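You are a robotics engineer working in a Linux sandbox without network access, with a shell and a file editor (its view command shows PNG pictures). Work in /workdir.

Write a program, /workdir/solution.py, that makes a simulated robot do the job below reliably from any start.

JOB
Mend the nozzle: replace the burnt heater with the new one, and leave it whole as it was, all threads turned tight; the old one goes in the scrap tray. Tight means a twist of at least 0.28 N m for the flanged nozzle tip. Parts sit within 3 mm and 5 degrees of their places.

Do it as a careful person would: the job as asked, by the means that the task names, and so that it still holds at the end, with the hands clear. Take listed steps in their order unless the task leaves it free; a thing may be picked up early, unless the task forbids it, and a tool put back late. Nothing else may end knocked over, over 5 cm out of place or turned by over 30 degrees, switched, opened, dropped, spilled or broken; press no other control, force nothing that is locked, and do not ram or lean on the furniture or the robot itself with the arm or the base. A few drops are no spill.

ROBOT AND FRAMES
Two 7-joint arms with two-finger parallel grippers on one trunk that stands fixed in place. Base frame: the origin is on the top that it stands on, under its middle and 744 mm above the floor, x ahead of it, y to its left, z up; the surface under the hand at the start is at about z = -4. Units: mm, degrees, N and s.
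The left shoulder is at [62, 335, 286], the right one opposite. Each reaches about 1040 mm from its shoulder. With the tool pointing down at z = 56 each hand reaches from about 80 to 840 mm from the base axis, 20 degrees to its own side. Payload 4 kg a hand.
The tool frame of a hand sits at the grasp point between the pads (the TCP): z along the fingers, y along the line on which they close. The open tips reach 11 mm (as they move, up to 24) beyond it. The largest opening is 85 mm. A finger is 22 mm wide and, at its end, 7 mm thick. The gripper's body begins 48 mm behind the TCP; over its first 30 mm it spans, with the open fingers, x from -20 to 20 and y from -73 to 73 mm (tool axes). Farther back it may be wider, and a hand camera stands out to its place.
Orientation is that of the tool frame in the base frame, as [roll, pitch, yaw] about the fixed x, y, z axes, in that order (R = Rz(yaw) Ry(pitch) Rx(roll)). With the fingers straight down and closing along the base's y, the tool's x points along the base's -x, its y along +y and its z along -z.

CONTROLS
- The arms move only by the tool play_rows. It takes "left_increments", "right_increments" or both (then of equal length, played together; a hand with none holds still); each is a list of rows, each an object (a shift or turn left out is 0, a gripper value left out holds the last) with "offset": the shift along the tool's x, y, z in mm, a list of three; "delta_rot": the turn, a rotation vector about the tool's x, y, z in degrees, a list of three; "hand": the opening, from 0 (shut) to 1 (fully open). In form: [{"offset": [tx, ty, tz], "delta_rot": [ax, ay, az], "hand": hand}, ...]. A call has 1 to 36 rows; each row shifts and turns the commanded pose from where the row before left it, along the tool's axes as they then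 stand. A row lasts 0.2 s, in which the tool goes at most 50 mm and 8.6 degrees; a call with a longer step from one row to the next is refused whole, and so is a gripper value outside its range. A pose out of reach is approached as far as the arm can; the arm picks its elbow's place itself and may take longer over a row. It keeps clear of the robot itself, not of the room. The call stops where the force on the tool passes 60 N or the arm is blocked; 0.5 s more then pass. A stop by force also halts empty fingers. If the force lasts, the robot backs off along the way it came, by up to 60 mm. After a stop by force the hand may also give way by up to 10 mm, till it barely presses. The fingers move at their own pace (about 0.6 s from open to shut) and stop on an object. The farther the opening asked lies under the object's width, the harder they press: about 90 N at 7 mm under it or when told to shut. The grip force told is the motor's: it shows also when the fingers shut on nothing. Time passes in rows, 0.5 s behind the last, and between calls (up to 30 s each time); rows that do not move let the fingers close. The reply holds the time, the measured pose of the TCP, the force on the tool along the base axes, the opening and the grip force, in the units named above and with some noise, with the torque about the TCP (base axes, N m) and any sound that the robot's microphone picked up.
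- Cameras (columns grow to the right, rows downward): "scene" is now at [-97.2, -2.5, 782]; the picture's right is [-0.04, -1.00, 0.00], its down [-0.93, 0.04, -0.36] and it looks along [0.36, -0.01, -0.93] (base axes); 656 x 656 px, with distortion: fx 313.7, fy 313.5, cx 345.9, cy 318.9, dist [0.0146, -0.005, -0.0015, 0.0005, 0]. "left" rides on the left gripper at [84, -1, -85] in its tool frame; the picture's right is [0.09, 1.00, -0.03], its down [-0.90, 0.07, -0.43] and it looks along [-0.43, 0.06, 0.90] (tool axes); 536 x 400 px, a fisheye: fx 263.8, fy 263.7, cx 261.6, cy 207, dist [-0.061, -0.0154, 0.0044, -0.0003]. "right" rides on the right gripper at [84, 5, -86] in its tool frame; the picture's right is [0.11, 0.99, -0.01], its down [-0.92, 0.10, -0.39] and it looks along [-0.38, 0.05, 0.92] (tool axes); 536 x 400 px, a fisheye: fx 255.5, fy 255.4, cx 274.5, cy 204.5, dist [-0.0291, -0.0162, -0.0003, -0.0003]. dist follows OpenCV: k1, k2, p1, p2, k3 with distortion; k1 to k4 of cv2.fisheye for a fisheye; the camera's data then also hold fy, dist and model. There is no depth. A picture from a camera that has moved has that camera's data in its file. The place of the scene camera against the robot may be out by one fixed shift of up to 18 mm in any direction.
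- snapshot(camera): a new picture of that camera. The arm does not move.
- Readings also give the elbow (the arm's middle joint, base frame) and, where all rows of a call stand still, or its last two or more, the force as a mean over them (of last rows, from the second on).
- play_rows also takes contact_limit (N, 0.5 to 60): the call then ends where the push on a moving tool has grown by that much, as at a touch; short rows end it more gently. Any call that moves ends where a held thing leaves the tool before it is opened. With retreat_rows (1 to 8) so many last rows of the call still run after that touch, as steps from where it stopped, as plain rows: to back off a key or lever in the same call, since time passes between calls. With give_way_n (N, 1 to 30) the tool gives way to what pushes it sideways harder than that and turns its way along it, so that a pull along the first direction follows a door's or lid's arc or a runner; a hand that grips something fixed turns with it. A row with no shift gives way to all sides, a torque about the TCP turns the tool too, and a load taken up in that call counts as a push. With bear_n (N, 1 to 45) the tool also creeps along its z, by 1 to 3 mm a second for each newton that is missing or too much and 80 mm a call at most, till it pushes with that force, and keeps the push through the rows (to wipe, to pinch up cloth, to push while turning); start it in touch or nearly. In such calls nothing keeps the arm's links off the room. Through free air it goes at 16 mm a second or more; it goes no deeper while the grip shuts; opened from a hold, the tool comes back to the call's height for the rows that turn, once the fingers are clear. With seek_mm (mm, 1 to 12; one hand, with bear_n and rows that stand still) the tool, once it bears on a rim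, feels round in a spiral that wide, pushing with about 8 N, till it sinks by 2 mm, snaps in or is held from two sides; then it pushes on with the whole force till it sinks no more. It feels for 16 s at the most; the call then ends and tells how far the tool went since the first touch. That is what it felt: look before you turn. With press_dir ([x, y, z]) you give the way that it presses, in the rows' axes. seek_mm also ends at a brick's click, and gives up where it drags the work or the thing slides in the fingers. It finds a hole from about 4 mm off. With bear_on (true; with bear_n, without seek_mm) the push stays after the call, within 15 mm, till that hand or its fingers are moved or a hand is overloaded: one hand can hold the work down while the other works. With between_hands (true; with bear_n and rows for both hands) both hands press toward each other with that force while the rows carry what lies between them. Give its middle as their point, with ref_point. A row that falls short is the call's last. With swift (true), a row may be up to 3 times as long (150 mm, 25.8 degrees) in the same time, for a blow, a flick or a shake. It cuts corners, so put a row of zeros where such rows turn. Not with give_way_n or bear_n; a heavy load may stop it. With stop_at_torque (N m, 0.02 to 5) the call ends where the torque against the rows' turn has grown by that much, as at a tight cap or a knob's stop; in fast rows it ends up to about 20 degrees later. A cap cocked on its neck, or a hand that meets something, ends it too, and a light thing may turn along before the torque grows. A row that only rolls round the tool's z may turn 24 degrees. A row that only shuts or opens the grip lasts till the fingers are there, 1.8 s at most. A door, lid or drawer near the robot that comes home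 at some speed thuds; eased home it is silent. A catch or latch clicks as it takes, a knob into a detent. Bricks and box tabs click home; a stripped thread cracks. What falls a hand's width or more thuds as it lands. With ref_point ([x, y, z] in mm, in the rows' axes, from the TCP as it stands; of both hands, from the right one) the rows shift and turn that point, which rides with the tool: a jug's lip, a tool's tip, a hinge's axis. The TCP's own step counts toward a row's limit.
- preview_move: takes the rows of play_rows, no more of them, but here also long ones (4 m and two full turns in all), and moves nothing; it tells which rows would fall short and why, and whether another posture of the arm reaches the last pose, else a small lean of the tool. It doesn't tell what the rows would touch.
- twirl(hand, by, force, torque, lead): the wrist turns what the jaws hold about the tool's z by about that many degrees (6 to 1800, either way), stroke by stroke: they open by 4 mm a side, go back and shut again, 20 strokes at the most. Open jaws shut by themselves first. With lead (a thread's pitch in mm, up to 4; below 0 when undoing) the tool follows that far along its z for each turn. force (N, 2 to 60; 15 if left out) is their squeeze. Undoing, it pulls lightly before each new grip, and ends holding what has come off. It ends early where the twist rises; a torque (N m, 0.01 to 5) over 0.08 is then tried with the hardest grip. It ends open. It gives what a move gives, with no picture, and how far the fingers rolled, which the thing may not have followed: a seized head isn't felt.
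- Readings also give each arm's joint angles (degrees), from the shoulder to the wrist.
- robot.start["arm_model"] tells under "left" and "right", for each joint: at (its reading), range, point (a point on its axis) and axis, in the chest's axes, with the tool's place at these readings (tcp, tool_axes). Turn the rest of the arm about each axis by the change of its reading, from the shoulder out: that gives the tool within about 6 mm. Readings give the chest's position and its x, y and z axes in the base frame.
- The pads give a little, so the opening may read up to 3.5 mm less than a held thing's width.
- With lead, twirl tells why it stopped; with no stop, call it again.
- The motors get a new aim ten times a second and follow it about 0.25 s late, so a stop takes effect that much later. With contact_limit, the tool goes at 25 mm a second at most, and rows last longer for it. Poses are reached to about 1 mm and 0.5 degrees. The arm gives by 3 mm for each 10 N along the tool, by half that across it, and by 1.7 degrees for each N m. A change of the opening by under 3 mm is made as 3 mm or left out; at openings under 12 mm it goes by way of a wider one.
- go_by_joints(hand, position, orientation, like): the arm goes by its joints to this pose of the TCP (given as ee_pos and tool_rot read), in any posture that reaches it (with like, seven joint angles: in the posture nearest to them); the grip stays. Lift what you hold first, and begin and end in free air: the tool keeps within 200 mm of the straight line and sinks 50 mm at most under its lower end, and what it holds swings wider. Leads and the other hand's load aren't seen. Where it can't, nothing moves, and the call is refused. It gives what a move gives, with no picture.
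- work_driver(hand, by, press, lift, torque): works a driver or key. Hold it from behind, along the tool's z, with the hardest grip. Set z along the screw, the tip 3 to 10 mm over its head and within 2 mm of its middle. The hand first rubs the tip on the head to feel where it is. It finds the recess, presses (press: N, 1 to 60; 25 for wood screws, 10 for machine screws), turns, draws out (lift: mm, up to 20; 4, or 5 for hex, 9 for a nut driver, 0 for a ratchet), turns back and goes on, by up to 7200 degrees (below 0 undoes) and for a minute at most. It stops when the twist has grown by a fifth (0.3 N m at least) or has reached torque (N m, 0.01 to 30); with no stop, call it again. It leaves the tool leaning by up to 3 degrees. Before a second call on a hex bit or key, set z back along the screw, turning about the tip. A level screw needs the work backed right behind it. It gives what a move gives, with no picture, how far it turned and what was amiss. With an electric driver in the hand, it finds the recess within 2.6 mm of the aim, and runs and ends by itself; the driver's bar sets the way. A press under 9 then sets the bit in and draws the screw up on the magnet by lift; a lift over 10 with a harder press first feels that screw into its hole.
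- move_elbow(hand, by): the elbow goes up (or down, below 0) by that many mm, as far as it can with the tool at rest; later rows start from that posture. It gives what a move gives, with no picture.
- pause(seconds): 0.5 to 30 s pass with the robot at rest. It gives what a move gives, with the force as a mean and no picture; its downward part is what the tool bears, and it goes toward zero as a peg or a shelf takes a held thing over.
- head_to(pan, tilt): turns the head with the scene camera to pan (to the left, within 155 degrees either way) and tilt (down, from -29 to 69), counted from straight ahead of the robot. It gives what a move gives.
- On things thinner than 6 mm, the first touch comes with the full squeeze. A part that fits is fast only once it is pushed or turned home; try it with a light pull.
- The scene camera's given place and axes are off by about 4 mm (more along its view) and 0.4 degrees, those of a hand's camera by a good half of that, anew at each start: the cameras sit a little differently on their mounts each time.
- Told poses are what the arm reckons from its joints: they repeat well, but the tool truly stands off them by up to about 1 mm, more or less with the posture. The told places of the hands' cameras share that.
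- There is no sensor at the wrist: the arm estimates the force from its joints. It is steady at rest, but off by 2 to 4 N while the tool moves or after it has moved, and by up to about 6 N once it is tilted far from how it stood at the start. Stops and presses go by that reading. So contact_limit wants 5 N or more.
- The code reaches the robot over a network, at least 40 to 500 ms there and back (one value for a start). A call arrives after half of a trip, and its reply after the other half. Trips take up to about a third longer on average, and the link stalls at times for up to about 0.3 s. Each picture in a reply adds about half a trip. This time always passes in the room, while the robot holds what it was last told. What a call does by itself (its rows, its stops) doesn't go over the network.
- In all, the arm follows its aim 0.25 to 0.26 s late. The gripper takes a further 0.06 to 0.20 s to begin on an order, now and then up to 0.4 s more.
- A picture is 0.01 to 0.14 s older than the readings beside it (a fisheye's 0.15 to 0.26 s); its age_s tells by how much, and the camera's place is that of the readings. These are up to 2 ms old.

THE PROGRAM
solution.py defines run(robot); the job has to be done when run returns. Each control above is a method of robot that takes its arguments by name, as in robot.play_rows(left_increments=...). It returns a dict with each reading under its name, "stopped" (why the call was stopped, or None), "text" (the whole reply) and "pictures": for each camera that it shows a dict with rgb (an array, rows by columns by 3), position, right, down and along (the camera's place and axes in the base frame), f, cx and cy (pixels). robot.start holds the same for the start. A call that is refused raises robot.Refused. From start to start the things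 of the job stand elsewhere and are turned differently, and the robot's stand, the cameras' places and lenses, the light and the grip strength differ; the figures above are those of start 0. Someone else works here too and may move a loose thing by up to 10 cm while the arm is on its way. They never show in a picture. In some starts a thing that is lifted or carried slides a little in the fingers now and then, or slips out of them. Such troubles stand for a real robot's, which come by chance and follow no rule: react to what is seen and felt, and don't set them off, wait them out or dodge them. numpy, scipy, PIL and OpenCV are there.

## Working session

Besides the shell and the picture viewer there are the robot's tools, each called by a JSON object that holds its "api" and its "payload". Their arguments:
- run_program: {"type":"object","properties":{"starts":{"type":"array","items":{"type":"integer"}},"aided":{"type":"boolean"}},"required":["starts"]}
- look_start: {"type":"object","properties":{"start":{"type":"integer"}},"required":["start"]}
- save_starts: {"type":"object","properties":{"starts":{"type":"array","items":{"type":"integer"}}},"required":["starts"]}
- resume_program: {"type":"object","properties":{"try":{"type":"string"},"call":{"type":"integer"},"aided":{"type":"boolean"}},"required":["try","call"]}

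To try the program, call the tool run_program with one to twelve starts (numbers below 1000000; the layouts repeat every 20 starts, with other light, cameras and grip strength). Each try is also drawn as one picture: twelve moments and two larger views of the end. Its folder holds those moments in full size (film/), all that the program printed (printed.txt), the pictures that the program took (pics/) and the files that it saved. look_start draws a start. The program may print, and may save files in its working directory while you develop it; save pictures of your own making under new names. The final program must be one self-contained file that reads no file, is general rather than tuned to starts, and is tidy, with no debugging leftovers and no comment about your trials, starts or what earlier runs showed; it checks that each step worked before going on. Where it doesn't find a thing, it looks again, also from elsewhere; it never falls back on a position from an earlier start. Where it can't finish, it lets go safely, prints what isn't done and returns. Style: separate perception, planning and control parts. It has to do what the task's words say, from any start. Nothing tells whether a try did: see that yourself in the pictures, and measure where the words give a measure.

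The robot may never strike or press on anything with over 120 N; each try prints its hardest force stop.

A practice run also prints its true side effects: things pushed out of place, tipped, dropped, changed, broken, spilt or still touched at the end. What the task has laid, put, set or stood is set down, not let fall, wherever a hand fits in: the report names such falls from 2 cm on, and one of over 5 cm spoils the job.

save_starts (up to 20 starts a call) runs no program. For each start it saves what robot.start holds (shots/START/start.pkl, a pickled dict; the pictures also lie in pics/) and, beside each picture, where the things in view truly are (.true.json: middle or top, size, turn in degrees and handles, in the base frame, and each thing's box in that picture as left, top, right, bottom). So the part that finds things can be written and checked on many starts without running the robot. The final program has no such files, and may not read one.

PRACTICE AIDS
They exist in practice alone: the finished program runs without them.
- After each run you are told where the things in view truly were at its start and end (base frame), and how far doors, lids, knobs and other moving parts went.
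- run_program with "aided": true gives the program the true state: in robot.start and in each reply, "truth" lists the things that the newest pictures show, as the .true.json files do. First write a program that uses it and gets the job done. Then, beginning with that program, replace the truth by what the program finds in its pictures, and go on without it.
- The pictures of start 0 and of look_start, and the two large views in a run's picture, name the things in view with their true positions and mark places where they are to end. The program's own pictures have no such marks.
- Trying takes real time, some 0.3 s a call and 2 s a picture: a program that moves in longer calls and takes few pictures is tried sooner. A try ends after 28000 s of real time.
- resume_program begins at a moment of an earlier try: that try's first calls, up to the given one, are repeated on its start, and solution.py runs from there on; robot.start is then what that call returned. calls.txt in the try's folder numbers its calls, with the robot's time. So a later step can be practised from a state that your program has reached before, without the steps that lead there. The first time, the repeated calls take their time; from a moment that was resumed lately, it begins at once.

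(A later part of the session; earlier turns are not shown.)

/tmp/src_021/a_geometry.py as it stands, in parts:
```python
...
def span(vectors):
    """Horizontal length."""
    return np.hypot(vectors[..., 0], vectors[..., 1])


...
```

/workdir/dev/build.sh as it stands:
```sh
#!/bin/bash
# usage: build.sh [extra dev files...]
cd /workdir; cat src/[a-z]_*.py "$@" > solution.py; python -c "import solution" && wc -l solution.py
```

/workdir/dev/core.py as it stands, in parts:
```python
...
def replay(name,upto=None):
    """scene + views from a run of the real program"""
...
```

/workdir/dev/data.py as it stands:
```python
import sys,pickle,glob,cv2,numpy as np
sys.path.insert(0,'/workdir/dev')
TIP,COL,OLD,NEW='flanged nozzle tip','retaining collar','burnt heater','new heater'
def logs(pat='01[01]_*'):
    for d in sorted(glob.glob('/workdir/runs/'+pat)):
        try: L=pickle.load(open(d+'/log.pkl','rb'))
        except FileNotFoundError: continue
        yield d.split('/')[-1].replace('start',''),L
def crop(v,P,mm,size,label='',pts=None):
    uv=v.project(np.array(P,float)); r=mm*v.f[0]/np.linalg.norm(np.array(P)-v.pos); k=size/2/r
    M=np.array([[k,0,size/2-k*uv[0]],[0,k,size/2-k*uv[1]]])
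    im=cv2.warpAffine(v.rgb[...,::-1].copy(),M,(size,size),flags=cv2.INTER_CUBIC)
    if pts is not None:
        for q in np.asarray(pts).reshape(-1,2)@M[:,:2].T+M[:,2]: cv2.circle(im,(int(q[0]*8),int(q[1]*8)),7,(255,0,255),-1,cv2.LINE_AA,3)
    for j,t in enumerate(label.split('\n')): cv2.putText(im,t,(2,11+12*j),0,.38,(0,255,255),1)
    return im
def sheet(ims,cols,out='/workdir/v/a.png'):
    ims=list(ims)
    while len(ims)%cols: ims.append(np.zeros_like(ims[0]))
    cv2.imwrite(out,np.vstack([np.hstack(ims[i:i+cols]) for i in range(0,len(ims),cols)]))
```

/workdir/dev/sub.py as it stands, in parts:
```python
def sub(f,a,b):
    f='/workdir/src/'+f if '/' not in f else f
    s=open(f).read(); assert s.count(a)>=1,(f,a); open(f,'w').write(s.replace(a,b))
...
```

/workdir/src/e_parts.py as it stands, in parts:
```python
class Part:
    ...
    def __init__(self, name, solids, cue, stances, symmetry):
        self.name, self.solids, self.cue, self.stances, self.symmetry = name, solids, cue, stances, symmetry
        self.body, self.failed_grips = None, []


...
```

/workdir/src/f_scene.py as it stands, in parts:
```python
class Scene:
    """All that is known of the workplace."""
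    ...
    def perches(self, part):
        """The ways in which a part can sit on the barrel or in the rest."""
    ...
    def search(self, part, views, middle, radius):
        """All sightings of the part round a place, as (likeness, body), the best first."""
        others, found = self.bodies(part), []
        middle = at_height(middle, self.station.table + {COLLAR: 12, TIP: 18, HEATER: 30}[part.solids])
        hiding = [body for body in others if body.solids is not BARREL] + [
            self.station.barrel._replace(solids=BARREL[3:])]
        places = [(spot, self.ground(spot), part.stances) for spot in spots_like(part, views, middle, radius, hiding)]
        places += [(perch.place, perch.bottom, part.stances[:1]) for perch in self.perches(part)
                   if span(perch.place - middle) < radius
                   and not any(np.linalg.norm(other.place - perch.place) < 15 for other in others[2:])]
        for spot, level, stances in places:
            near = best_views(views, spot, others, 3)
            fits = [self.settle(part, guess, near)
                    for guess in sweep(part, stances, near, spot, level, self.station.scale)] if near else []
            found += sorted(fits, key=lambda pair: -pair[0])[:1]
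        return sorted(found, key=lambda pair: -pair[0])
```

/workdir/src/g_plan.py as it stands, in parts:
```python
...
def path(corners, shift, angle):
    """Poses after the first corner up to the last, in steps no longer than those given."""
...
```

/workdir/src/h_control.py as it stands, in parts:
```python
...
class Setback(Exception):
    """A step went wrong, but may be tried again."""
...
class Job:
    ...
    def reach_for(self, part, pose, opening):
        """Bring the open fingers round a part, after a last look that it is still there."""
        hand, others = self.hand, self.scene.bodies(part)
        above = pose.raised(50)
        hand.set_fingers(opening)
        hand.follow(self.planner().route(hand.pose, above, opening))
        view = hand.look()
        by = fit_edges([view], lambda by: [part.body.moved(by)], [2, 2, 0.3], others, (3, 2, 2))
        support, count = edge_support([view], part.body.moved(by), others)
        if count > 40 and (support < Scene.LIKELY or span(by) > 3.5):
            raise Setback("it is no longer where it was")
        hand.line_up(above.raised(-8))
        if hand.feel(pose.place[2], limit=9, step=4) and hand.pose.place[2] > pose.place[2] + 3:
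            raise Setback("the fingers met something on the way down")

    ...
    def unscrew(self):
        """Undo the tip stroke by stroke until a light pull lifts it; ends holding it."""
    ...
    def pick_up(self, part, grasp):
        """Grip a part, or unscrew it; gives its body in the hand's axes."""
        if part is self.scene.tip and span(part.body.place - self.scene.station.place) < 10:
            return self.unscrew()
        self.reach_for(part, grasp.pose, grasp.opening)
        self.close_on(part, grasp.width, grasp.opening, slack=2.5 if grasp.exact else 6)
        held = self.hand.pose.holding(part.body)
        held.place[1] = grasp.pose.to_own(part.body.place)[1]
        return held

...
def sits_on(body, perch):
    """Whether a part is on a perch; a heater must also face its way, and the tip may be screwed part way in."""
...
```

```bash
cd /workdir && cat src/a_geometry.py src/b_shapes.py
```

```text
"""Mend the nozzle: swap the burnt heater for the new one and screw the tip tight again.

The file has four parts: geometry, perception, planning and control. Lengths are in mm,
angles in degrees, and places in the robot's base frame unless a name says otherwise.
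"""
import copy
import functools
import itertools
from collections import namedtuple

import cv2
import numpy as np
from scipy import linalg, ndimage
from scipy.spatial import KDTree
from scipy.spatial.transform import Rotation

# ======================================================================================
# Geometry
# ======================================================================================

UP = np.array([0.0, 0.0, 1.0])


def wrap(angle, period=360):
    return (angle + period / 2) % period - period / 2


def heading(angle):
    angle = np.radians(angle)
    return np.stack([np.cos(angle), np.sin(angle), np.zeros_like(angle)], -1)


def azimuth(vector):
    return np.degrees(np.arctan2(vector[1], vector[0]))


def unit(vectors):
    return vectors / (np.linalg.norm(vectors, axis=-1, keepdims=True) + 1e-12)


def span(vectors):
    """Horizontal length."""
    return np.hypot(vectors[..., 0], vectors[..., 1])


def at_height(point, z):
    return np.array([point[0], point[1], z], float)


def turn(vector):
    return Rotation.from_rotvec(vector, degrees=True).as_matrix()


def attitude(direction, lean=0.0, spin=0.0):
    """Axes of a thing whose z leans toward `direction` and which is spun about that z."""
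    return Rotation.from_euler("ZYZ", [direction, lean, spin], degrees=True).as_matrix()


def grid(xs, ys, zs):
    return np.stack(np.meshgrid(xs, ys, zs, indexing="ij"), -1).astype(float)


def stations(start, end, gap=2.5):
    """Evenly spread points between two ends, the ends left out."""
    count = max(1, round(np.linalg.norm(end - start) / gap))
    return start + (np.arange(count)[:, None] + 0.5) / count * (end - start)


class Lathe:
    """A round solid, given by rows of (radius, height) from the bottom up."""

    def __init__(self, profile, bore=0.0, at=(0, 0), drawn=True):
        self.profile = np.array(profile, float)
        self.bore, self.at, self.drawn = bore, at_height(at, 0), drawn
        rims = [self.profile[0], self.profile[-1]]
        rims += [(bore, z) for _, z in rims if bore]
        points, tangents = [], []
        for radius, z in rims:
            angles = np.linspace(0, 360, max(8, round(radius * 2.5)), endpoint=False)
            points.append(radius * heading(angles) + z * UP)
            tangents.append(heading(angles + 90))
        self.rims = np.vstack(points), np.vstack(tangents)
        self.wall = np.array([[*point, *unit(high - low)[::-1] * [1, -1]]
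                              for low, high in zip(self.profile, self.profile[1:])
                              for point in stations(low, high)])

    def edges(self, eye):
        """Points and tangents of the rims and of the outline as seen from `eye`."""
        if not self.drawn:
            return np.empty((0, 3)), np.empty((0, 3))
        eye = eye - self.at
        radius, z, outward, upward = self.wall.T
        cosine = (outward * radius + upward * (z - eye[2])) / (outward * span(eye) + 1e-9)
        grazed = np.abs(cosine) < 1
        radius, z, outward, upward = np.tile(self.wall[grazed], (2, 1)).T[:, :, None]
        half = np.degrees(np.arccos(cosine[grazed]))
        out = heading(azimuth(eye) + np.r_[half, -half])
        points = radius * out + z * UP
        tangents = unit(np.cross(outward * out + upward * UP, eye - points))
        return np.vstack([self.rims[0], points]) + self.at, np.vstack([self.rims[1], tangents])

    def contains(self, points, margin):
        radius, z = span(points - self.at), points[..., 2]
        outer = np.interp(z, self.profile[:, 1], self.profile[:, 0])
        return ((z > self.profile[0, 1] - margin) & (z < self.profile[-1, 1] + margin)
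                & (radius < outer + margin) & (radius >= self.bore - margin))


class Prism:
    """An upright solid with a convex plan, its corners given counter-clockwise."""

    def __init__(self, corners, bottom, top):
        self.corners = np.array([at_height(corner, 0) for corner in corners])
        self.bottom, self.top = bottom, top
        following = np.roll(self.corners, -1, 0)
        self.normals = np.cross(unit(following - self.corners), UP)
        self.offsets = (self.normals * self.corners).sum(1)
        lines = [(a + z * UP, b + z * UP) for a, b in zip(self.corners, following) for z in (bottom, top)]
        lines += [(a + bottom * UP, a + top * UP) for a in self.corners]
        rows = np.array([[point, unit(b - a)] for a, b in lines for point in stations(a, b)])
        self.lines = rows[:, 0], rows[:, 1]

    def edges(self, eye):
        return self.lines

    def contains(self, points, margin):
        z = points[..., 2]
        return ((z > self.bottom - margin) & (z < self.top + margin)
                & (points @ self.normals.T < self.offsets + margin).all(-1))


def box(x, y, z):
    return Prism([(x[0], y[0]), (x[1], y[0]), (x[1], y[1]), (x[0], y[1])], *z)


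def hexagon(flats, z):
    """A hexagon with a corner toward x, so with flats toward y."""
    return Prism(flats / np.sqrt(3) * heading(np.arange(0, 360, 60)), *z)


def cylinder(radius, z, **more):
    return Lathe([(radius, z[0]), (radius, z[1])], **more)


class Body(namedtuple("Body", "solids place axes scale")):
    """A group of solids, placed in the room."""

    def to_room(self, points):
        return self.place + self.scale * points @ self.axes.T

    def to_own(self, points):
        return (points - self.place) @ self.axes / self.scale

    def moved(self, shift, rotation=(0, 0, 0)):
        return self._replace(place=self.place + shift, axes=turn(rotation) @ self.axes)

    def contains(self, points, margin=0.0):
        own = self.to_own(points)
        return np.any([solid.contains(own, margin) for solid in self.solids], 0)

    def hides(self, points, eye):
        steps = np.geomspace(1.2, 140, 26)[:, None]
        return self.contains(points[:, None] + unit(eye - points)[:, None] * steps, -0.3).any(1)

    def edges(self, eye):
        """Points and tangents, in the body's own axes, of its edges as seen from `eye`."""
        found = [solid.edges(self.to_own(eye)) for solid in self.solids]
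        return np.vstack([points for points, _ in found]), np.vstack([tangents for _, tangents in found])

    @property
    def outline(self):
        return self.to_room(self.edges(self.place + 1000 * heading(self.direction + 90))[0])

    @property
    def bottom(self):
        return self.outline[:, 2].min()

    @property
    def lean(self):
        return np.degrees(np.arccos(np.clip(self.axes[2, 2], -1, 1)))

    @property
    def direction(self):
        """Where its top leans to."""
        return azimuth(self.axes[:, 2])

    @property
    def facing(self):
        """Where its x points to."""
        return azimuth(self.axes[:, 0])

    def resting_on(self, level):
        return self.moved((level - self.bottom) * UP)


class Pose(namedtuple("Pose", "place yaw tilt")):
    """A hand's pose: the TCP, the side on which its camera is, and the wrist's lean to that side."""

    @property
    def axes(self):
        (ahead, left, _), (level, steep, _) = heading(self.yaw), heading(self.tilt)
        return np.array([[level * ahead, left, -steep * ahead],
                         [level * left, -ahead, -steep * left],
                         [-steep, 0, -level]])

    def to_room(self, points):
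        return self.place + points @ self.axes.T

    def to_own(self, points):
        return (points - self.place) @ self.axes

    def raised(self, height):
        return self._replace(place=self.place + height * UP)

    def holding(self, body):
        """The body in the hand's own axes."""
        return body._replace(place=self.to_own(body.place), axes=self.axes.T @ body.axes)

    def carrying(self, held):
        """A body given in the hand's own axes, placed in the room."""
        return held._replace(place=self.to_room(held.place), axes=self.axes @ held.axes)

    def lean_of(self, body):
        """How far a body's top leans toward the camera's side."""
        return np.degrees(np.arctan2(body.axes[:, 2] @ heading(self.yaw), body.axes[2, 2]))


def finger_length(opening):
    """How far the fingertips reach beyond the TCP."""
    return np.sqrt(57 ** 2 - (opening / 2 - 5.5) ** 2) - 33


# Nominal shapes; their common scale is measured at the start. A loose part has its origin
# on its axis, near its middle. The heater's terminal block and the plate's front lie toward x.
HEATER = (cylinder(19.1, (-19.3, 19.3), bore=15.0),
          box((18, 29.7), (-8.7, 8.7), (-10.8, 10.8)),
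          box((-26.3, -18), (1.6, 4.3), (-17.2, 17.2)),
          box((-26.3, -18), (-4.3, -1.6), (-17.2, 17.2)))
COLLAR = (cylinder(21.2, (-5.9, 5.2), bore=15.3),)
FLANGE = cylinder(18.6, (-10, -7.5))
DOME = Lathe([(11.4, 8), (11.4, 13), (10.9, 17), (9, 21), (5.7, 24.2), (1.3, 26)])
TIP = (cylinder(6, (-20, -10)), FLANGE, hexagon(26.8, (-7.5, 8)), DOME)
TIP_LEAN = 38
ROUND_TIP = (FLANGE, cylinder(15.3, (-7.5, 8), drawn=False), DOME)
PLATE = box((-38.9, 38.9), (-58.5, 58.5), (0, 9.9))
BARREL = (PLATE,
          cylinder(3.8, (9.9, 10.4), at=(0, 47.2)),
          cylinder(3.8, (9.9, 10.4), at=(0, -47.2)),
          cylinder(26, (9.9, 25)),
          hexagon(47, (25, 43.5)),
          cylinder(14.5, (43.5, 93.6), bore=6.5))
REST = (box((-22, 22), (-36, 36), (0, 15)),
        cylinder(3.4, (15, 15.5), at=(0, 29)),
        cylinder(3.4, (15, 15.5), at=(0, -29)),
        cylinder(6.7, (13, 15)))
REST_OFFSET = np.array([-60.0, 125.0, 0.0])
```

```bash
cd /workdir && cat dev/core.py && python - <<'E'
import sys; sys.path.insert(0,'dev')
from sub import *
sub('h_control.py',"""        if part is self.scene.tip and span(part.body.place - self.scene.station.place) < 10:
            return self.unscrew()""","""        if part is self.scene.tip and sits_on(part.body, self.scene.station.loose_tip):
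            return self.unscrew()""")
sub('h_control.py','''        """Bring the open fingers round a part, after a last look that it is still there."""''',
'''        """Bring the open fingers round a part, after a last look that it is still there.

        A part that was found again just where that look had missed it is taken to be there.
        """''')
sub('h_control.py',"""        if count > 40 and (support < Scene.LIKELY or span(by) > 3.5):
            raise Setback("it is no longer where it was")""","""        found_again = part.missed_at is not None and np.linalg.norm(part.missed_at - part.body.place) < 3
        if count > 40 and (support < Scene.LIKELY or span(by) > 3.5) and not found_again:
            part.missed_at = part.body.place
            raise Setback("it is no longer where it was")
        part.missed_at = None""")
sub('e_parts.py',"self.body, self.failed_grips = None, []","self.body, self.missed_at, self.failed_grips = None, None, []")
sub('f_scene.py',"""        places += [(perch.place, perch.bottom, part.stances[:1]) for perch in self.perches(part)""",
"""        perched = [(0, 0), (20, 0), (20, 30)] if part is self.tip else [(0, 0)]
        places += [(perch.place, perch.bottom, perched) for perch in self.perches(part)""")
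E
dev/build.sh; grep -n "pic \|^CONFIRM\|^SEARCH" runs/022_start53/printed.txt | sed -n 28,60p | cut -c1-120
```

```text
import glob
from data import logs,sheet,crop as _crop
for _f in sorted(glob.glob('/workdir/src/[a-z]_*.py')): exec(compile(open(_f).read(),_f,'exec'))
np.set_printoptions(precision=2,suppress=True,linewidth=200)
tTIP,tCOL,tOLD,tNEW='flanged nozzle tip','retaining collar','burnt heater','new heater'
def mkview(e):
    v=View(e['pic'],None if e['cam']=='scene' else Body((),np.array(e['p']),np.array(e['R']),1),e['w']); v.raw=e['pic']['rgb']; v.tag=e['tag']; v.cam=e['cam']; return v
def crop(v,P,mm,size,label='',bodies=(),others=()):
    class W: rgb=v.raw; f=v.focal; pos=v.eye; project=staticmethod(v.project)
    pts=[v.trace(b,[o for o in [*bodies,*others] if o is not b])[1] for b in bodies]
    return _crop(W,P,mm,size,label,np.vstack(pts) if pts else None)
def true_station(L):
    T=L[0]['truth']; z0=T[tNEW]['foot_top_z'][0]
    s=(T[tCOL]['foot_top_z'][1]-z0+T[tTIP]['foot_top_z'][1]-z0+sum(T[tNEW]['size']))/(94.5+130.5+133.6)
    return at_height(T[tCOL]['centre'],z0),T[tOLD]['yaw']-90,s
def replay(name,upto=None):
    """scene + views from a run of the real program"""
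    import re
    n,L=next(logs(name)); txt=open('/workdir/runs/%s/printed.txt'%name).read()
    m=re.findall(r'FITTED \[(.*?)\] front (\S+) s (\S+) err \[(.*?)\]',txt)[-1]
    st=Station(np.array(m[0].split(),float),float(m[1]),float(m[2])); err=L[-1]['err']
    sh=np.array([62,335,286.]); sc=Scene(st,[sh,sh*[1,-1,1]])
    class VV(dict):
        def __missing__(s,i): s[i]=mkview(L[i]).corrected(err); return s[i]
    V=VV()
    for i in range(24): sc.map.carve(V[i])
    sc.tray=find_tray([V[i] for i in range(4,15)],st.table)
    T={}
    for e in L[:15]: T.update(e['truth'])
    sc.new.body=Body(HEATER,np.array(T[tNEW]['centre'],float),attitude(T[tNEW]['yaw']-90),st.scale); sc.reliefs()
    return sc,Arm(sh),V,L
1787 solution.py
74:  #109 pic 24
76:  #113 pic 25
77:CONFIRM nozzle tip 0.53 [ 237.2 -138.3   92.1] lean 0 dir -46 face 176.3 TRUE [237.0, -138.0, 93.0] face -180 tilt 0 
81:  #119 pic 26
157:  #196 pic 27
166:  #204 pic 28
168:  #208 pic 29
170:  #212 pic 30
171:SEARCH nozzle tip ['0.27 [ 232.  -137.7   98.1] lean 4 dir 163 face 44.3', '0.11 [  86.3 -136.    14.5] lean 37 dir 
173:  #216 pic 31
175:  #220 pic 32
177:  #224 pic 33
178:CONFIRM nozzle tip 0.26 [ 231.5 -137.7   99.4] lean 9 dir 168 face 41.8 TRUE [230.0, -138.0, 99.0] face 42 tilt 22 (
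179:SEARCH nozzle tip ['0.19 [ 232.3 -138.1   98.1] lean 6 dir -164 face 29.4', '0.09 [ 208.5 -105.2   20.7] lean 36 dir
183:  #230 pic 34
188:  #236 pic 35
190:  #240 pic 36
192:  #244 pic 37
193:CONFIRM nozzle tip 0.20 [ 237.  -138.4   99.1] lean 3 dir -82 face 64.4 TRUE [230.0, -138.0, 99.0] face 42 tilt 22 (
194:SEARCH nozzle tip ['0.32 [ 230.9 -137.9   97.8] lean 4 dir -158 face 36.7', '0.14 [  88.8 -132.7   14.8] lean 38 dir
198:  #250 pic 38
203:  #256 pic 39
205:  #260 pic 40
207:  #264 pic 41
208:CONFIRM nozzle tip 0.18 [ 237.1 -138.1   98.5] lean 4 dir -90 face 65.5 TRUE [230.0, -138.0, 99.0] face 42 tilt 22 (
209:SEARCH nozzle tip ['0.24 [ 233.3 -137.7   96. ] lean 4 dir 154 face 39.3', '0.17 [  96.4 -136.7    8. ] lean 105 dir
211:  #268 pic 42
213:  #272 pic 43
215:  #276 pic 44
216:SEARCH nozzle tip ['0.29 [ 231.6 -137.4   97.8] lean 7 dir 158 face 48.1', '0.10 [  73.5 -132.5   14.9] lean 32 dir 
218:  #280 pic 45
220:  #284 pic 46
222:  #288 pic 47
```

```bash
cd /workdir && grep -n "missed_at\|perched" src/*.py && cat > dev/t53.py <<'E'
from core import *
for name,sets in (('022_start53',[(28,29,30),(31,32,33),(35,36,37),(39,40,41)]),('022_start48',[(28,29,30),(31,32,33),(35,36,37),(39,40,41)])):
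    sc,arm,V,L=replay(name)
    print(name,'loose',sc.station.loose_tip.place)
    for s in sets:
        r=sc.search(sc.tip,[V[i] for i in s],sc.station.place,140)
        t=L[s[0]]['truth'][tTIP]
        print(['%.2f %s lean %.0f dir %.0f'%(x[0],x[1].place,x[1].lean,x[1].direction) for x in r[:1]],t['centre'],t['tilt'],sits_on(r[0][1],sc.station.loose_tip))
    for s in [(23,24,25)]:
        r=sc.search(sc.tip,[V[i] for i in s],sc.station.place,140)
        t=L[s[0]]['truth'][tTIP]
        print('seated',['%.2f %s lean %.0f dir %.0f'%(x[0],x[1].place,x[1].lean,x[1].direction) for x in r[:1]],t['centre'],t['tilt'],sits_on(r[0][1],sc.station.loose_tip))
    del V,L
E
cd dev && python t53.py
```

```text
src/e_parts.py:8:        self.body, self.missed_at, self.failed_grips = None, None, []
src/f_scene.py:89:        perched = [(0, 0), (20, 0), (20, 30)] if part is self.tip else [(0, 0)]
src/f_scene.py:90:        places += [(perch.place, perch.bottom, perched) for perch in self.perches(part)
src/h_control.py:329:        found_again = part.missed_at is not None and np.linalg.norm(part.missed_at - part.body.place) < 3
src/h_control.py:331:            part.missed_at = part.body.place
src/h_control.py:333:        part.missed_at = None
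022_start53 loose [ 237.3  -138.4    95.65]
['0.38 [ 230.56 -137.95   97.37] lean 20 dir -175'] [230.0, -138.0, 99.0] 22 False
['0.39 [ 230.25 -138.02   98.43] lean 20 dir -179'] [230.0, -138.0, 99.0] 22 False
['0.46 [ 230.56 -138.06   97.97] lean 21 dir 177'] [230.0, -138.0, 99.0] 22 False
['0.47 [ 230.64 -138.     97.91] lean 20 dir 177'] [230.0, -138.0, 99.0] 22 False
seated ['0.51 [ 237.26 -138.23   92.75] lean 0 dir -110'] [237.0, -138.0, 93.0] 0 True
022_start48 loose [234.2  -33.   105.88]
['0.43 [230.5  -37.79 105.78] lean 16 dir -130'] [230.0, -38.0, 108.0] 18 False
['0.47 [230.57 -37.57 106.23] lean 18 dir -130'] [230.0, -38.0, 108.0] 18 False
['0.39 [230.48 -37.57 105.81] lean 18 dir -125'] [230.0, -38.0, 108.0] 18 False
['0.41 [230.55 -37.42 105.83] lean 19 dir -125'] [230.0, -38.0, 108.0] 18 False
seated ['0.48 [233.89 -32.84 102.3 ] lean 1 dir -61'] [234.0, -33.0, 104.0] 0 True
```

```bash
cd /workdir && cp -r src /tmp/src_023 && dev/build.sh && python dev/lint.py
```

```text
1787 solution.py
unused def run
unused local edges {'eye'}
unused def __call__
[]
undefined set()
long []
```

{"api": "run_program", "payload": {"starts": [100,101,102,103,104,105,106,107,108,109], "aided": false}}

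```text
start 100: the program ran to its end; ended at 903 s after 574 calls; force stops 0; side effects: none; picture: runs/023_start100/film.png
truly, at the start (base frame, mm): new heater middle [2.0, -138.0, 16.0], turned -20.0 degrees; retaining collar middle [210.0, -49.0, 85.0], turned -85.0 degrees; flanged nozzle tip middle [210.0, -49.0, 104.0], turned 79.0 degrees; burnt heater middle [208.0, -49.0, 59.0], turned -85.0 degrees; scrap tray top [199.0, 145.0, 0.0], turned -87.0 degrees; leaflet middle [518.0, -66.0, 137.0], turned -74.0 degrees; mould cleaner spray middle [565.0, 369.0, 131.0], turned 76.0 degrees
truly, at the end (base frame, mm): new heater middle [208.0, -49.0, 59.0], turned -85.0 degrees; retaining collar middle [210.0, -49.0, 85.0], turned -85.0 degrees; flanged nozzle tip middle [210.0, -49.0, 103.0], turned -92.0 degrees; burnt heater middle [197.0, 142.0, 20.0], turned -25.0 degrees; scrap tray top [199.0, 145.0, 0.0], turned -87.0 degrees; scrap tray middle [199.0, 145.0, 11.0], turned -87.0 degrees; leaflet middle [518.0, -66.0, 137.0], turned -74.0 degrees
The nozzle is mended.

start 101: the program ran to its end; ended at 1036 s after 632 calls; force stops 0; side effects: none; picture: runs/023_start101/film.png
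truly, at the start (base frame, mm): new heater middle [385.0, 252.0, 10.0], turned -53.0 degrees; retaining collar middle [434.0, 177.0, 77.0], turned -165.0 degrees; flanged nozzle tip middle [434.0, 177.0, 95.0], turned 50.0 degrees; burnt heater middle [433.0, 179.0, 52.0], turned -165.0 degrees; scrap tray top [563.0, 293.0, -4.0], turned -141.0 degrees; leaflet middle [406.0, -115.0, 123.0], turned -147.0 degrees; scrap tray middle [563.0, 293.0, 8.0], turned -141.0 degrees
truly, at the end (base frame, mm): new heater middle [433.0, 179.0, 52.0], turned -166.0 degrees; retaining collar middle [434.0, 176.0, 77.0], turned -164.0 degrees; flanged nozzle tip middle [434.0, 177.0, 94.0], turned -111.0 degrees; burnt heater middle [563.0, 294.0, 15.0], turned -166.0 degrees; scrap tray top [563.0, 293.0, -4.0], turned -141.0 degrees; scrap tray middle [563.0, 293.0, 8.0], turned -141.0 degrees
The retaining collar: it slipped out of the fingers; trying again.
The nozzle is mended.

start 102: the program ran to its end; ended at 2076 s after 1073 calls; force stops 0; side effects: none; picture: runs/023_start102/film.png
truly, at the start (base frame, mm): new heater middle [152.0, -161.0, 14.0], turned -5.0 degrees; retaining collar middle [186.0, -19.0, 83.0], turned -80.0 degrees; flanged nozzle tip middle [186.0, -19.0, 101.0], turned 82.0 degrees; burnt heater middle [183.0, -20.0, 57.0], turned -80.0 degrees; scrap tray top [176.0, 140.0, -2.0], turned -79.0 degrees; leaflet middle [452.0, -41.0, 125.0], turned -83.0 degrees; scrap tray middle [176.0, 140.0, 8.0], turned -79.0 degrees; dusty filter cartridge middle [387.0, -457.0, 59.0], turned -100.0 degrees; clogged filter cartridge middle [601.0, -411.0, 59.0], turned 100.0 degrees
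truly, at the end (base frame, mm): new heater middle [183.0, -20.0, 57.0], turned -78.0 degrees; retaining collar middle [186.0, -20.0, 83.0], turned -81.0 degrees; flanged nozzle tip middle [186.0, -19.0, 101.0], turned -9.0 degrees; burnt heater middle [174.0, 139.0, 17.0], turned -100.0 degrees; scrap tray top [176.0, 140.0, -2.0], turned -79.0 degrees; scrap tray middle [176.0, 140.0, 8.0], turned -79.0 degrees; leaflet middle [452.0, -41.0, 125.0], turned -83.0 degrees
The retaining collar: the fingers did not close on it as planned; trying again.
Out of place: new heater; fitting the parts again.
Stopped: out of place: new heater. Not done: check the finished work.

start 103: the program ran to its end; ended at 897 s after 603 calls; force stops 0; side effects: none; picture: runs/023_start103/film.png
truly, at the start (base frame, mm): new heater middle [216.0, -213.0, 14.0], turned 168.0 degrees; retaining collar middle [233.0, -94.0, 85.0], turned -82.0 degrees; flanged nozzle tip middle [233.0, -94.0, 103.0], turned -82.0 degrees; burnt heater middle [230.0, -94.0, 58.0], turned -82.0 degrees; scrap tray top [189.0, 70.0, -3.0], turned -78.0 degrees; leaflet middle [513.0, -38.0, 134.0], turned -97.0 degrees; masterbatch jar middle [290.0, -357.0, 66.0], turned 137.0 degrees; dusty filter cartridge middle [550.0, -445.0, 58.0], turned -147.0 degrees
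truly, at the end (base frame, mm): new heater middle [230.0, -94.0, 58.0], turned -83.0 degrees; retaining collar middle [233.0, -94.0, 85.0], turned -42.0 degrees; flanged nozzle tip middle [233.0, -94.0, 103.0], turned 53.0 degrees; burnt heater middle [188.0, 70.0, 18.0], turned -82.0 degrees; scrap tray top [189.0, 70.0, -3.0], turned -78.0 degrees; scrap tray middle [189.0, 70.0, 8.0], turned -78.0 degrees; leaflet middle [513.0, -38.0, 134.0], turned -97.0 degrees
The nozzle is mended.

start 104: the program ran to its end; ended at 1129 s after 626 calls; force stops 0; side effects: none; picture: runs/023_start104/film.png
truly, at the start (base frame, mm): new heater middle [271.0, -175.0, 17.0], turned 174.0 degrees; retaining collar middle [255.0, -41.0, 84.0], turned -83.0 degrees; flanged nozzle tip middle [255.0, -41.0, 103.0], turned -129.0 degrees; burnt heater middle [252.0, -41.0, 59.0], turned -83.0 degrees; scrap tray top [287.0, 194.0, 1.0], turned -95.0 degrees; leaflet middle [534.0, 22.0, 125.0], turned -95.0 degrees; scrap tray middle [287.0, 194.0, 12.0], turned -95.0 degrees; mould cleaner spray middle [534.0, 423.0, 132.0], turned -165.0 degrees; water bottle middle [668.0, -375.0, 98.0], turned -58.0 degrees
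truly, at the end (base frame, mm): new heater middle [253.0, -41.0, 59.0], turned -83.0 degrees; retaining collar middle [255.0, -41.0, 84.0], turned -83.0 degrees; flanged nozzle tip middle [255.0, -41.0, 102.0], turned 118.0 degrees; burnt heater middle [285.0, 192.0, 20.0], turned -63.0 degrees; scrap tray top [287.0, 194.0, 1.0], turned -95.0 degrees; scrap tray middle [287.0, 194.0, 12.0], turned -95.0 degrees; mould cleaner spray middle [534.0, 423.0, 132.0], turned -165.0 degrees; leaflet middle [534.0, 22.0, 125.0], turned -95.0 degrees
The new heater: the arm fell short of its goal; trying again.
The nozzle is mended.

start 105: the program ran to its end; ended at 1102 s after 675 calls; force stops 0; side effects: none; picture: runs/023_start105/film.png
truly, at the start (base frame, mm): new heater middle [582.0, 79.0, 18.0], turned -117.0 degrees; retaining collar middle [528.0, 1.0, 84.0], turned 171.0 degrees; flanged nozzle tip middle [528.0, 1.0, 101.0], turned 171.0 degrees; burnt heater middle [528.0, 3.0, 59.0], turned 171.0 degrees; scrap tray top [729.0, 43.0, 3.0], turned 162.0 degrees; leaflet middle [447.0, -214.0, 135.0], turned 172.0 degrees
truly, at the end (base frame, mm): new heater middle [528.0, 3.0, 59.0], turned 171.0 degrees; retaining collar middle [528.0, 1.0, 84.0], turned 171.0 degrees; flanged nozzle tip middle [528.0, 1.0, 101.0], turned -176.0 degrees; burnt heater middle [728.0, 44.0, 22.0], turned -148.0 degrees; scrap tray top [729.0, 43.0, 3.0], turned 162.0 degrees; scrap tray middle [729.0, 43.0, 14.0], turned 162.0 degrees; masterbatch jar middle [975.0, -102.0, 72.0], turned -148.0 degrees
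The nozzle is mended.

start 106: the program ran to its end; ended at 1038 s after 610 calls; force stops 0; side effects: none; picture: runs/023_start106/film.png
truly, at the start (base frame, mm): new heater middle [179.0, -239.0, 18.0], turned 178.0 degrees; retaining collar middle [246.0, -2.0, 85.0], turned -100.0 degrees; flanged nozzle tip middle [246.0, -2.0, 103.0], turned 7.0 degrees; burnt heater middle [244.0, -2.0, 60.0], turned -100.0 degrees; scrap tray top [217.0, 259.0, 3.0], turned -127.0 degrees; leaflet middle [454.0, -108.0, 133.0], turned -108.0 degrees; water bottle middle [452.0, 326.0, 99.0], turned -109.0 degrees; scrap tray middle [217.0, 259.0, 15.0], turned -127.0 degrees
truly, at the end (base frame, mm): new heater middle [244.0, -2.0, 60.0], turned -100.0 degrees; retaining collar middle [246.0, -3.0, 85.0], turned -100.0 degrees; flanged nozzle tip middle [246.0, -2.0, 103.0], turned -149.0 degrees; burnt heater middle [219.0, 255.0, 22.0], turned 42.0 degrees; scrap tray top [216.0, 259.0, 3.0], turned -127.0 degrees; scrap tray middle [216.0, 259.0, 15.0], turned -127.0 degrees; water bottle middle [452.0, 326.0, 99.0], turned -109.0 degrees
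The nozzle is mended.

start 107: the program ran to its end; ended at 1196 s after 648 calls; force stops 0; side effects: none; picture: runs/023_start107/film.png
truly, at the start (base frame, mm): new heater middle [81.0, -154.0, 17.0], turned -129.0 degrees; retaining collar middle [241.0, 26.0, 86.0], turned -96.0 degrees; flanged nozzle tip middle [241.0, 26.0, 104.0], turned -96.0 degrees; burnt heater middle [238.0, 26.0, 60.0], turned -96.0 degrees; scrap tray top [256.0, 197.0, 1.0], turned -94.0 degrees; leaflet middle [480.0, -47.0, 121.0], turned -104.0 degrees; steel flask middle [325.0, -391.0, 118.0], turned -151.0 degrees; water bottle middle [558.0, -378.0, 98.0], turned -78.0 degrees; scrap tray middle [256.0, 197.0, 12.0], turned -94.0 degrees
truly, at the end (base frame, mm): new heater middle [239.0, 26.0, 60.0], turned -97.0 degrees; retaining collar middle [241.0, 25.0, 86.0], turned -97.0 degrees; flanged nozzle tip middle [241.0, 26.0, 104.0], turned -45.0 degrees; burnt heater middle [257.0, 194.0, 21.0], turned -15.0 degrees; scrap tray top [256.0, 197.0, 1.0], turned -94.0 degrees; scrap tray middle [256.0, 197.0, 12.0], turned -94.0 degrees; leaflet middle [480.0, -47.0, 121.0], turned -104.0 degrees; steel flask middle [325.0, -391.0, 118.0], turned -151.0 degrees
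The nozzle is mended.

start 108: the program ran to its end; ended at 1054 s after 600 calls; force stops 0; side effects: none; picture: runs/023_start108/film.png
truly, at the start (base frame, mm): new heater middle [74.0, -182.0, 16.0], turned -29.0 degrees; retaining collar middle [234.0, -33.0, 85.0], turned -80.0 degrees; flanged nozzle tip middle [234.0, -33.0, 104.0], turned 164.0 degrees; burnt heater middle [231.0, -33.0, 59.0], turned -80.0 degrees; scrap tray top [221.0, 235.0, 1.0], turned -93.0 degrees; leaflet middle [487.0, 72.0, 132.0], turned -77.0 degrees; scrap tray middle [221.0, 235.0, 12.0], turned -93.0 degrees
truly, at the end (base frame, mm): new heater middle [231.0, -33.0, 59.0], turned -80.0 degrees; retaining collar middle [234.0, -32.0, 85.0], turned -80.0 degrees; flanged nozzle tip middle [234.0, -33.0, 102.0], turned -109.0 degrees; burnt heater middle [230.0, 206.0, 20.0], turned 41.0 degrees; scrap tray top [221.0, 235.0, 1.0], turned -93.0 degrees; scrap tray middle [221.0, 235.0, 12.0], turned -93.0 degrees; leaflet middle [487.0, 72.0, 132.0], turned -77.0 degrees
The nozzle is mended.

start 109: the program ran to its end; ended at 988 s after 686 calls; force stops 0; side effects: none; picture: runs/023_start109/film.png
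truly, at the start (base frame, mm): new heater middle [305.0, -355.0, 11.0], turned 1.0 degrees; retaining collar middle [247.0, -55.0, 83.0], turned -90.0 degrees; flanged nozzle tip middle [247.0, -55.0, 103.0], turned 145.0 degrees; burnt heater middle [245.0, -55.0, 57.0], turned -90.0 degrees; scrap tray top [239.0, 101.0, -6.0], turned -86.0 degrees; leaflet middle [509.0, -168.0, 122.0], turned -77.0 degrees; scrap tray middle [239.0, 101.0, 5.0], turned -86.0 degrees
truly, at the end (base frame, mm): new heater middle [245.0, -55.0, 57.0], turned -91.0 degrees; retaining collar middle [247.0, -55.0, 83.0], turned -91.0 degrees; flanged nozzle tip middle [247.0, -55.0, 102.0], turned -158.0 degrees; burnt heater middle [237.0, 100.0, 15.0], turned -90.0 degrees; scrap tray top [239.0, 101.0, -6.0], turned -86.0 degrees; scrap tray middle [239.0, 101.0, 5.0], turned -86.0 degrees; leaflet middle [509.0, -168.0, 122.0], turned -77.0 degrees
The retaining collar: the fingers did not close on it as planned; trying again.
The nozzle is mended.
```

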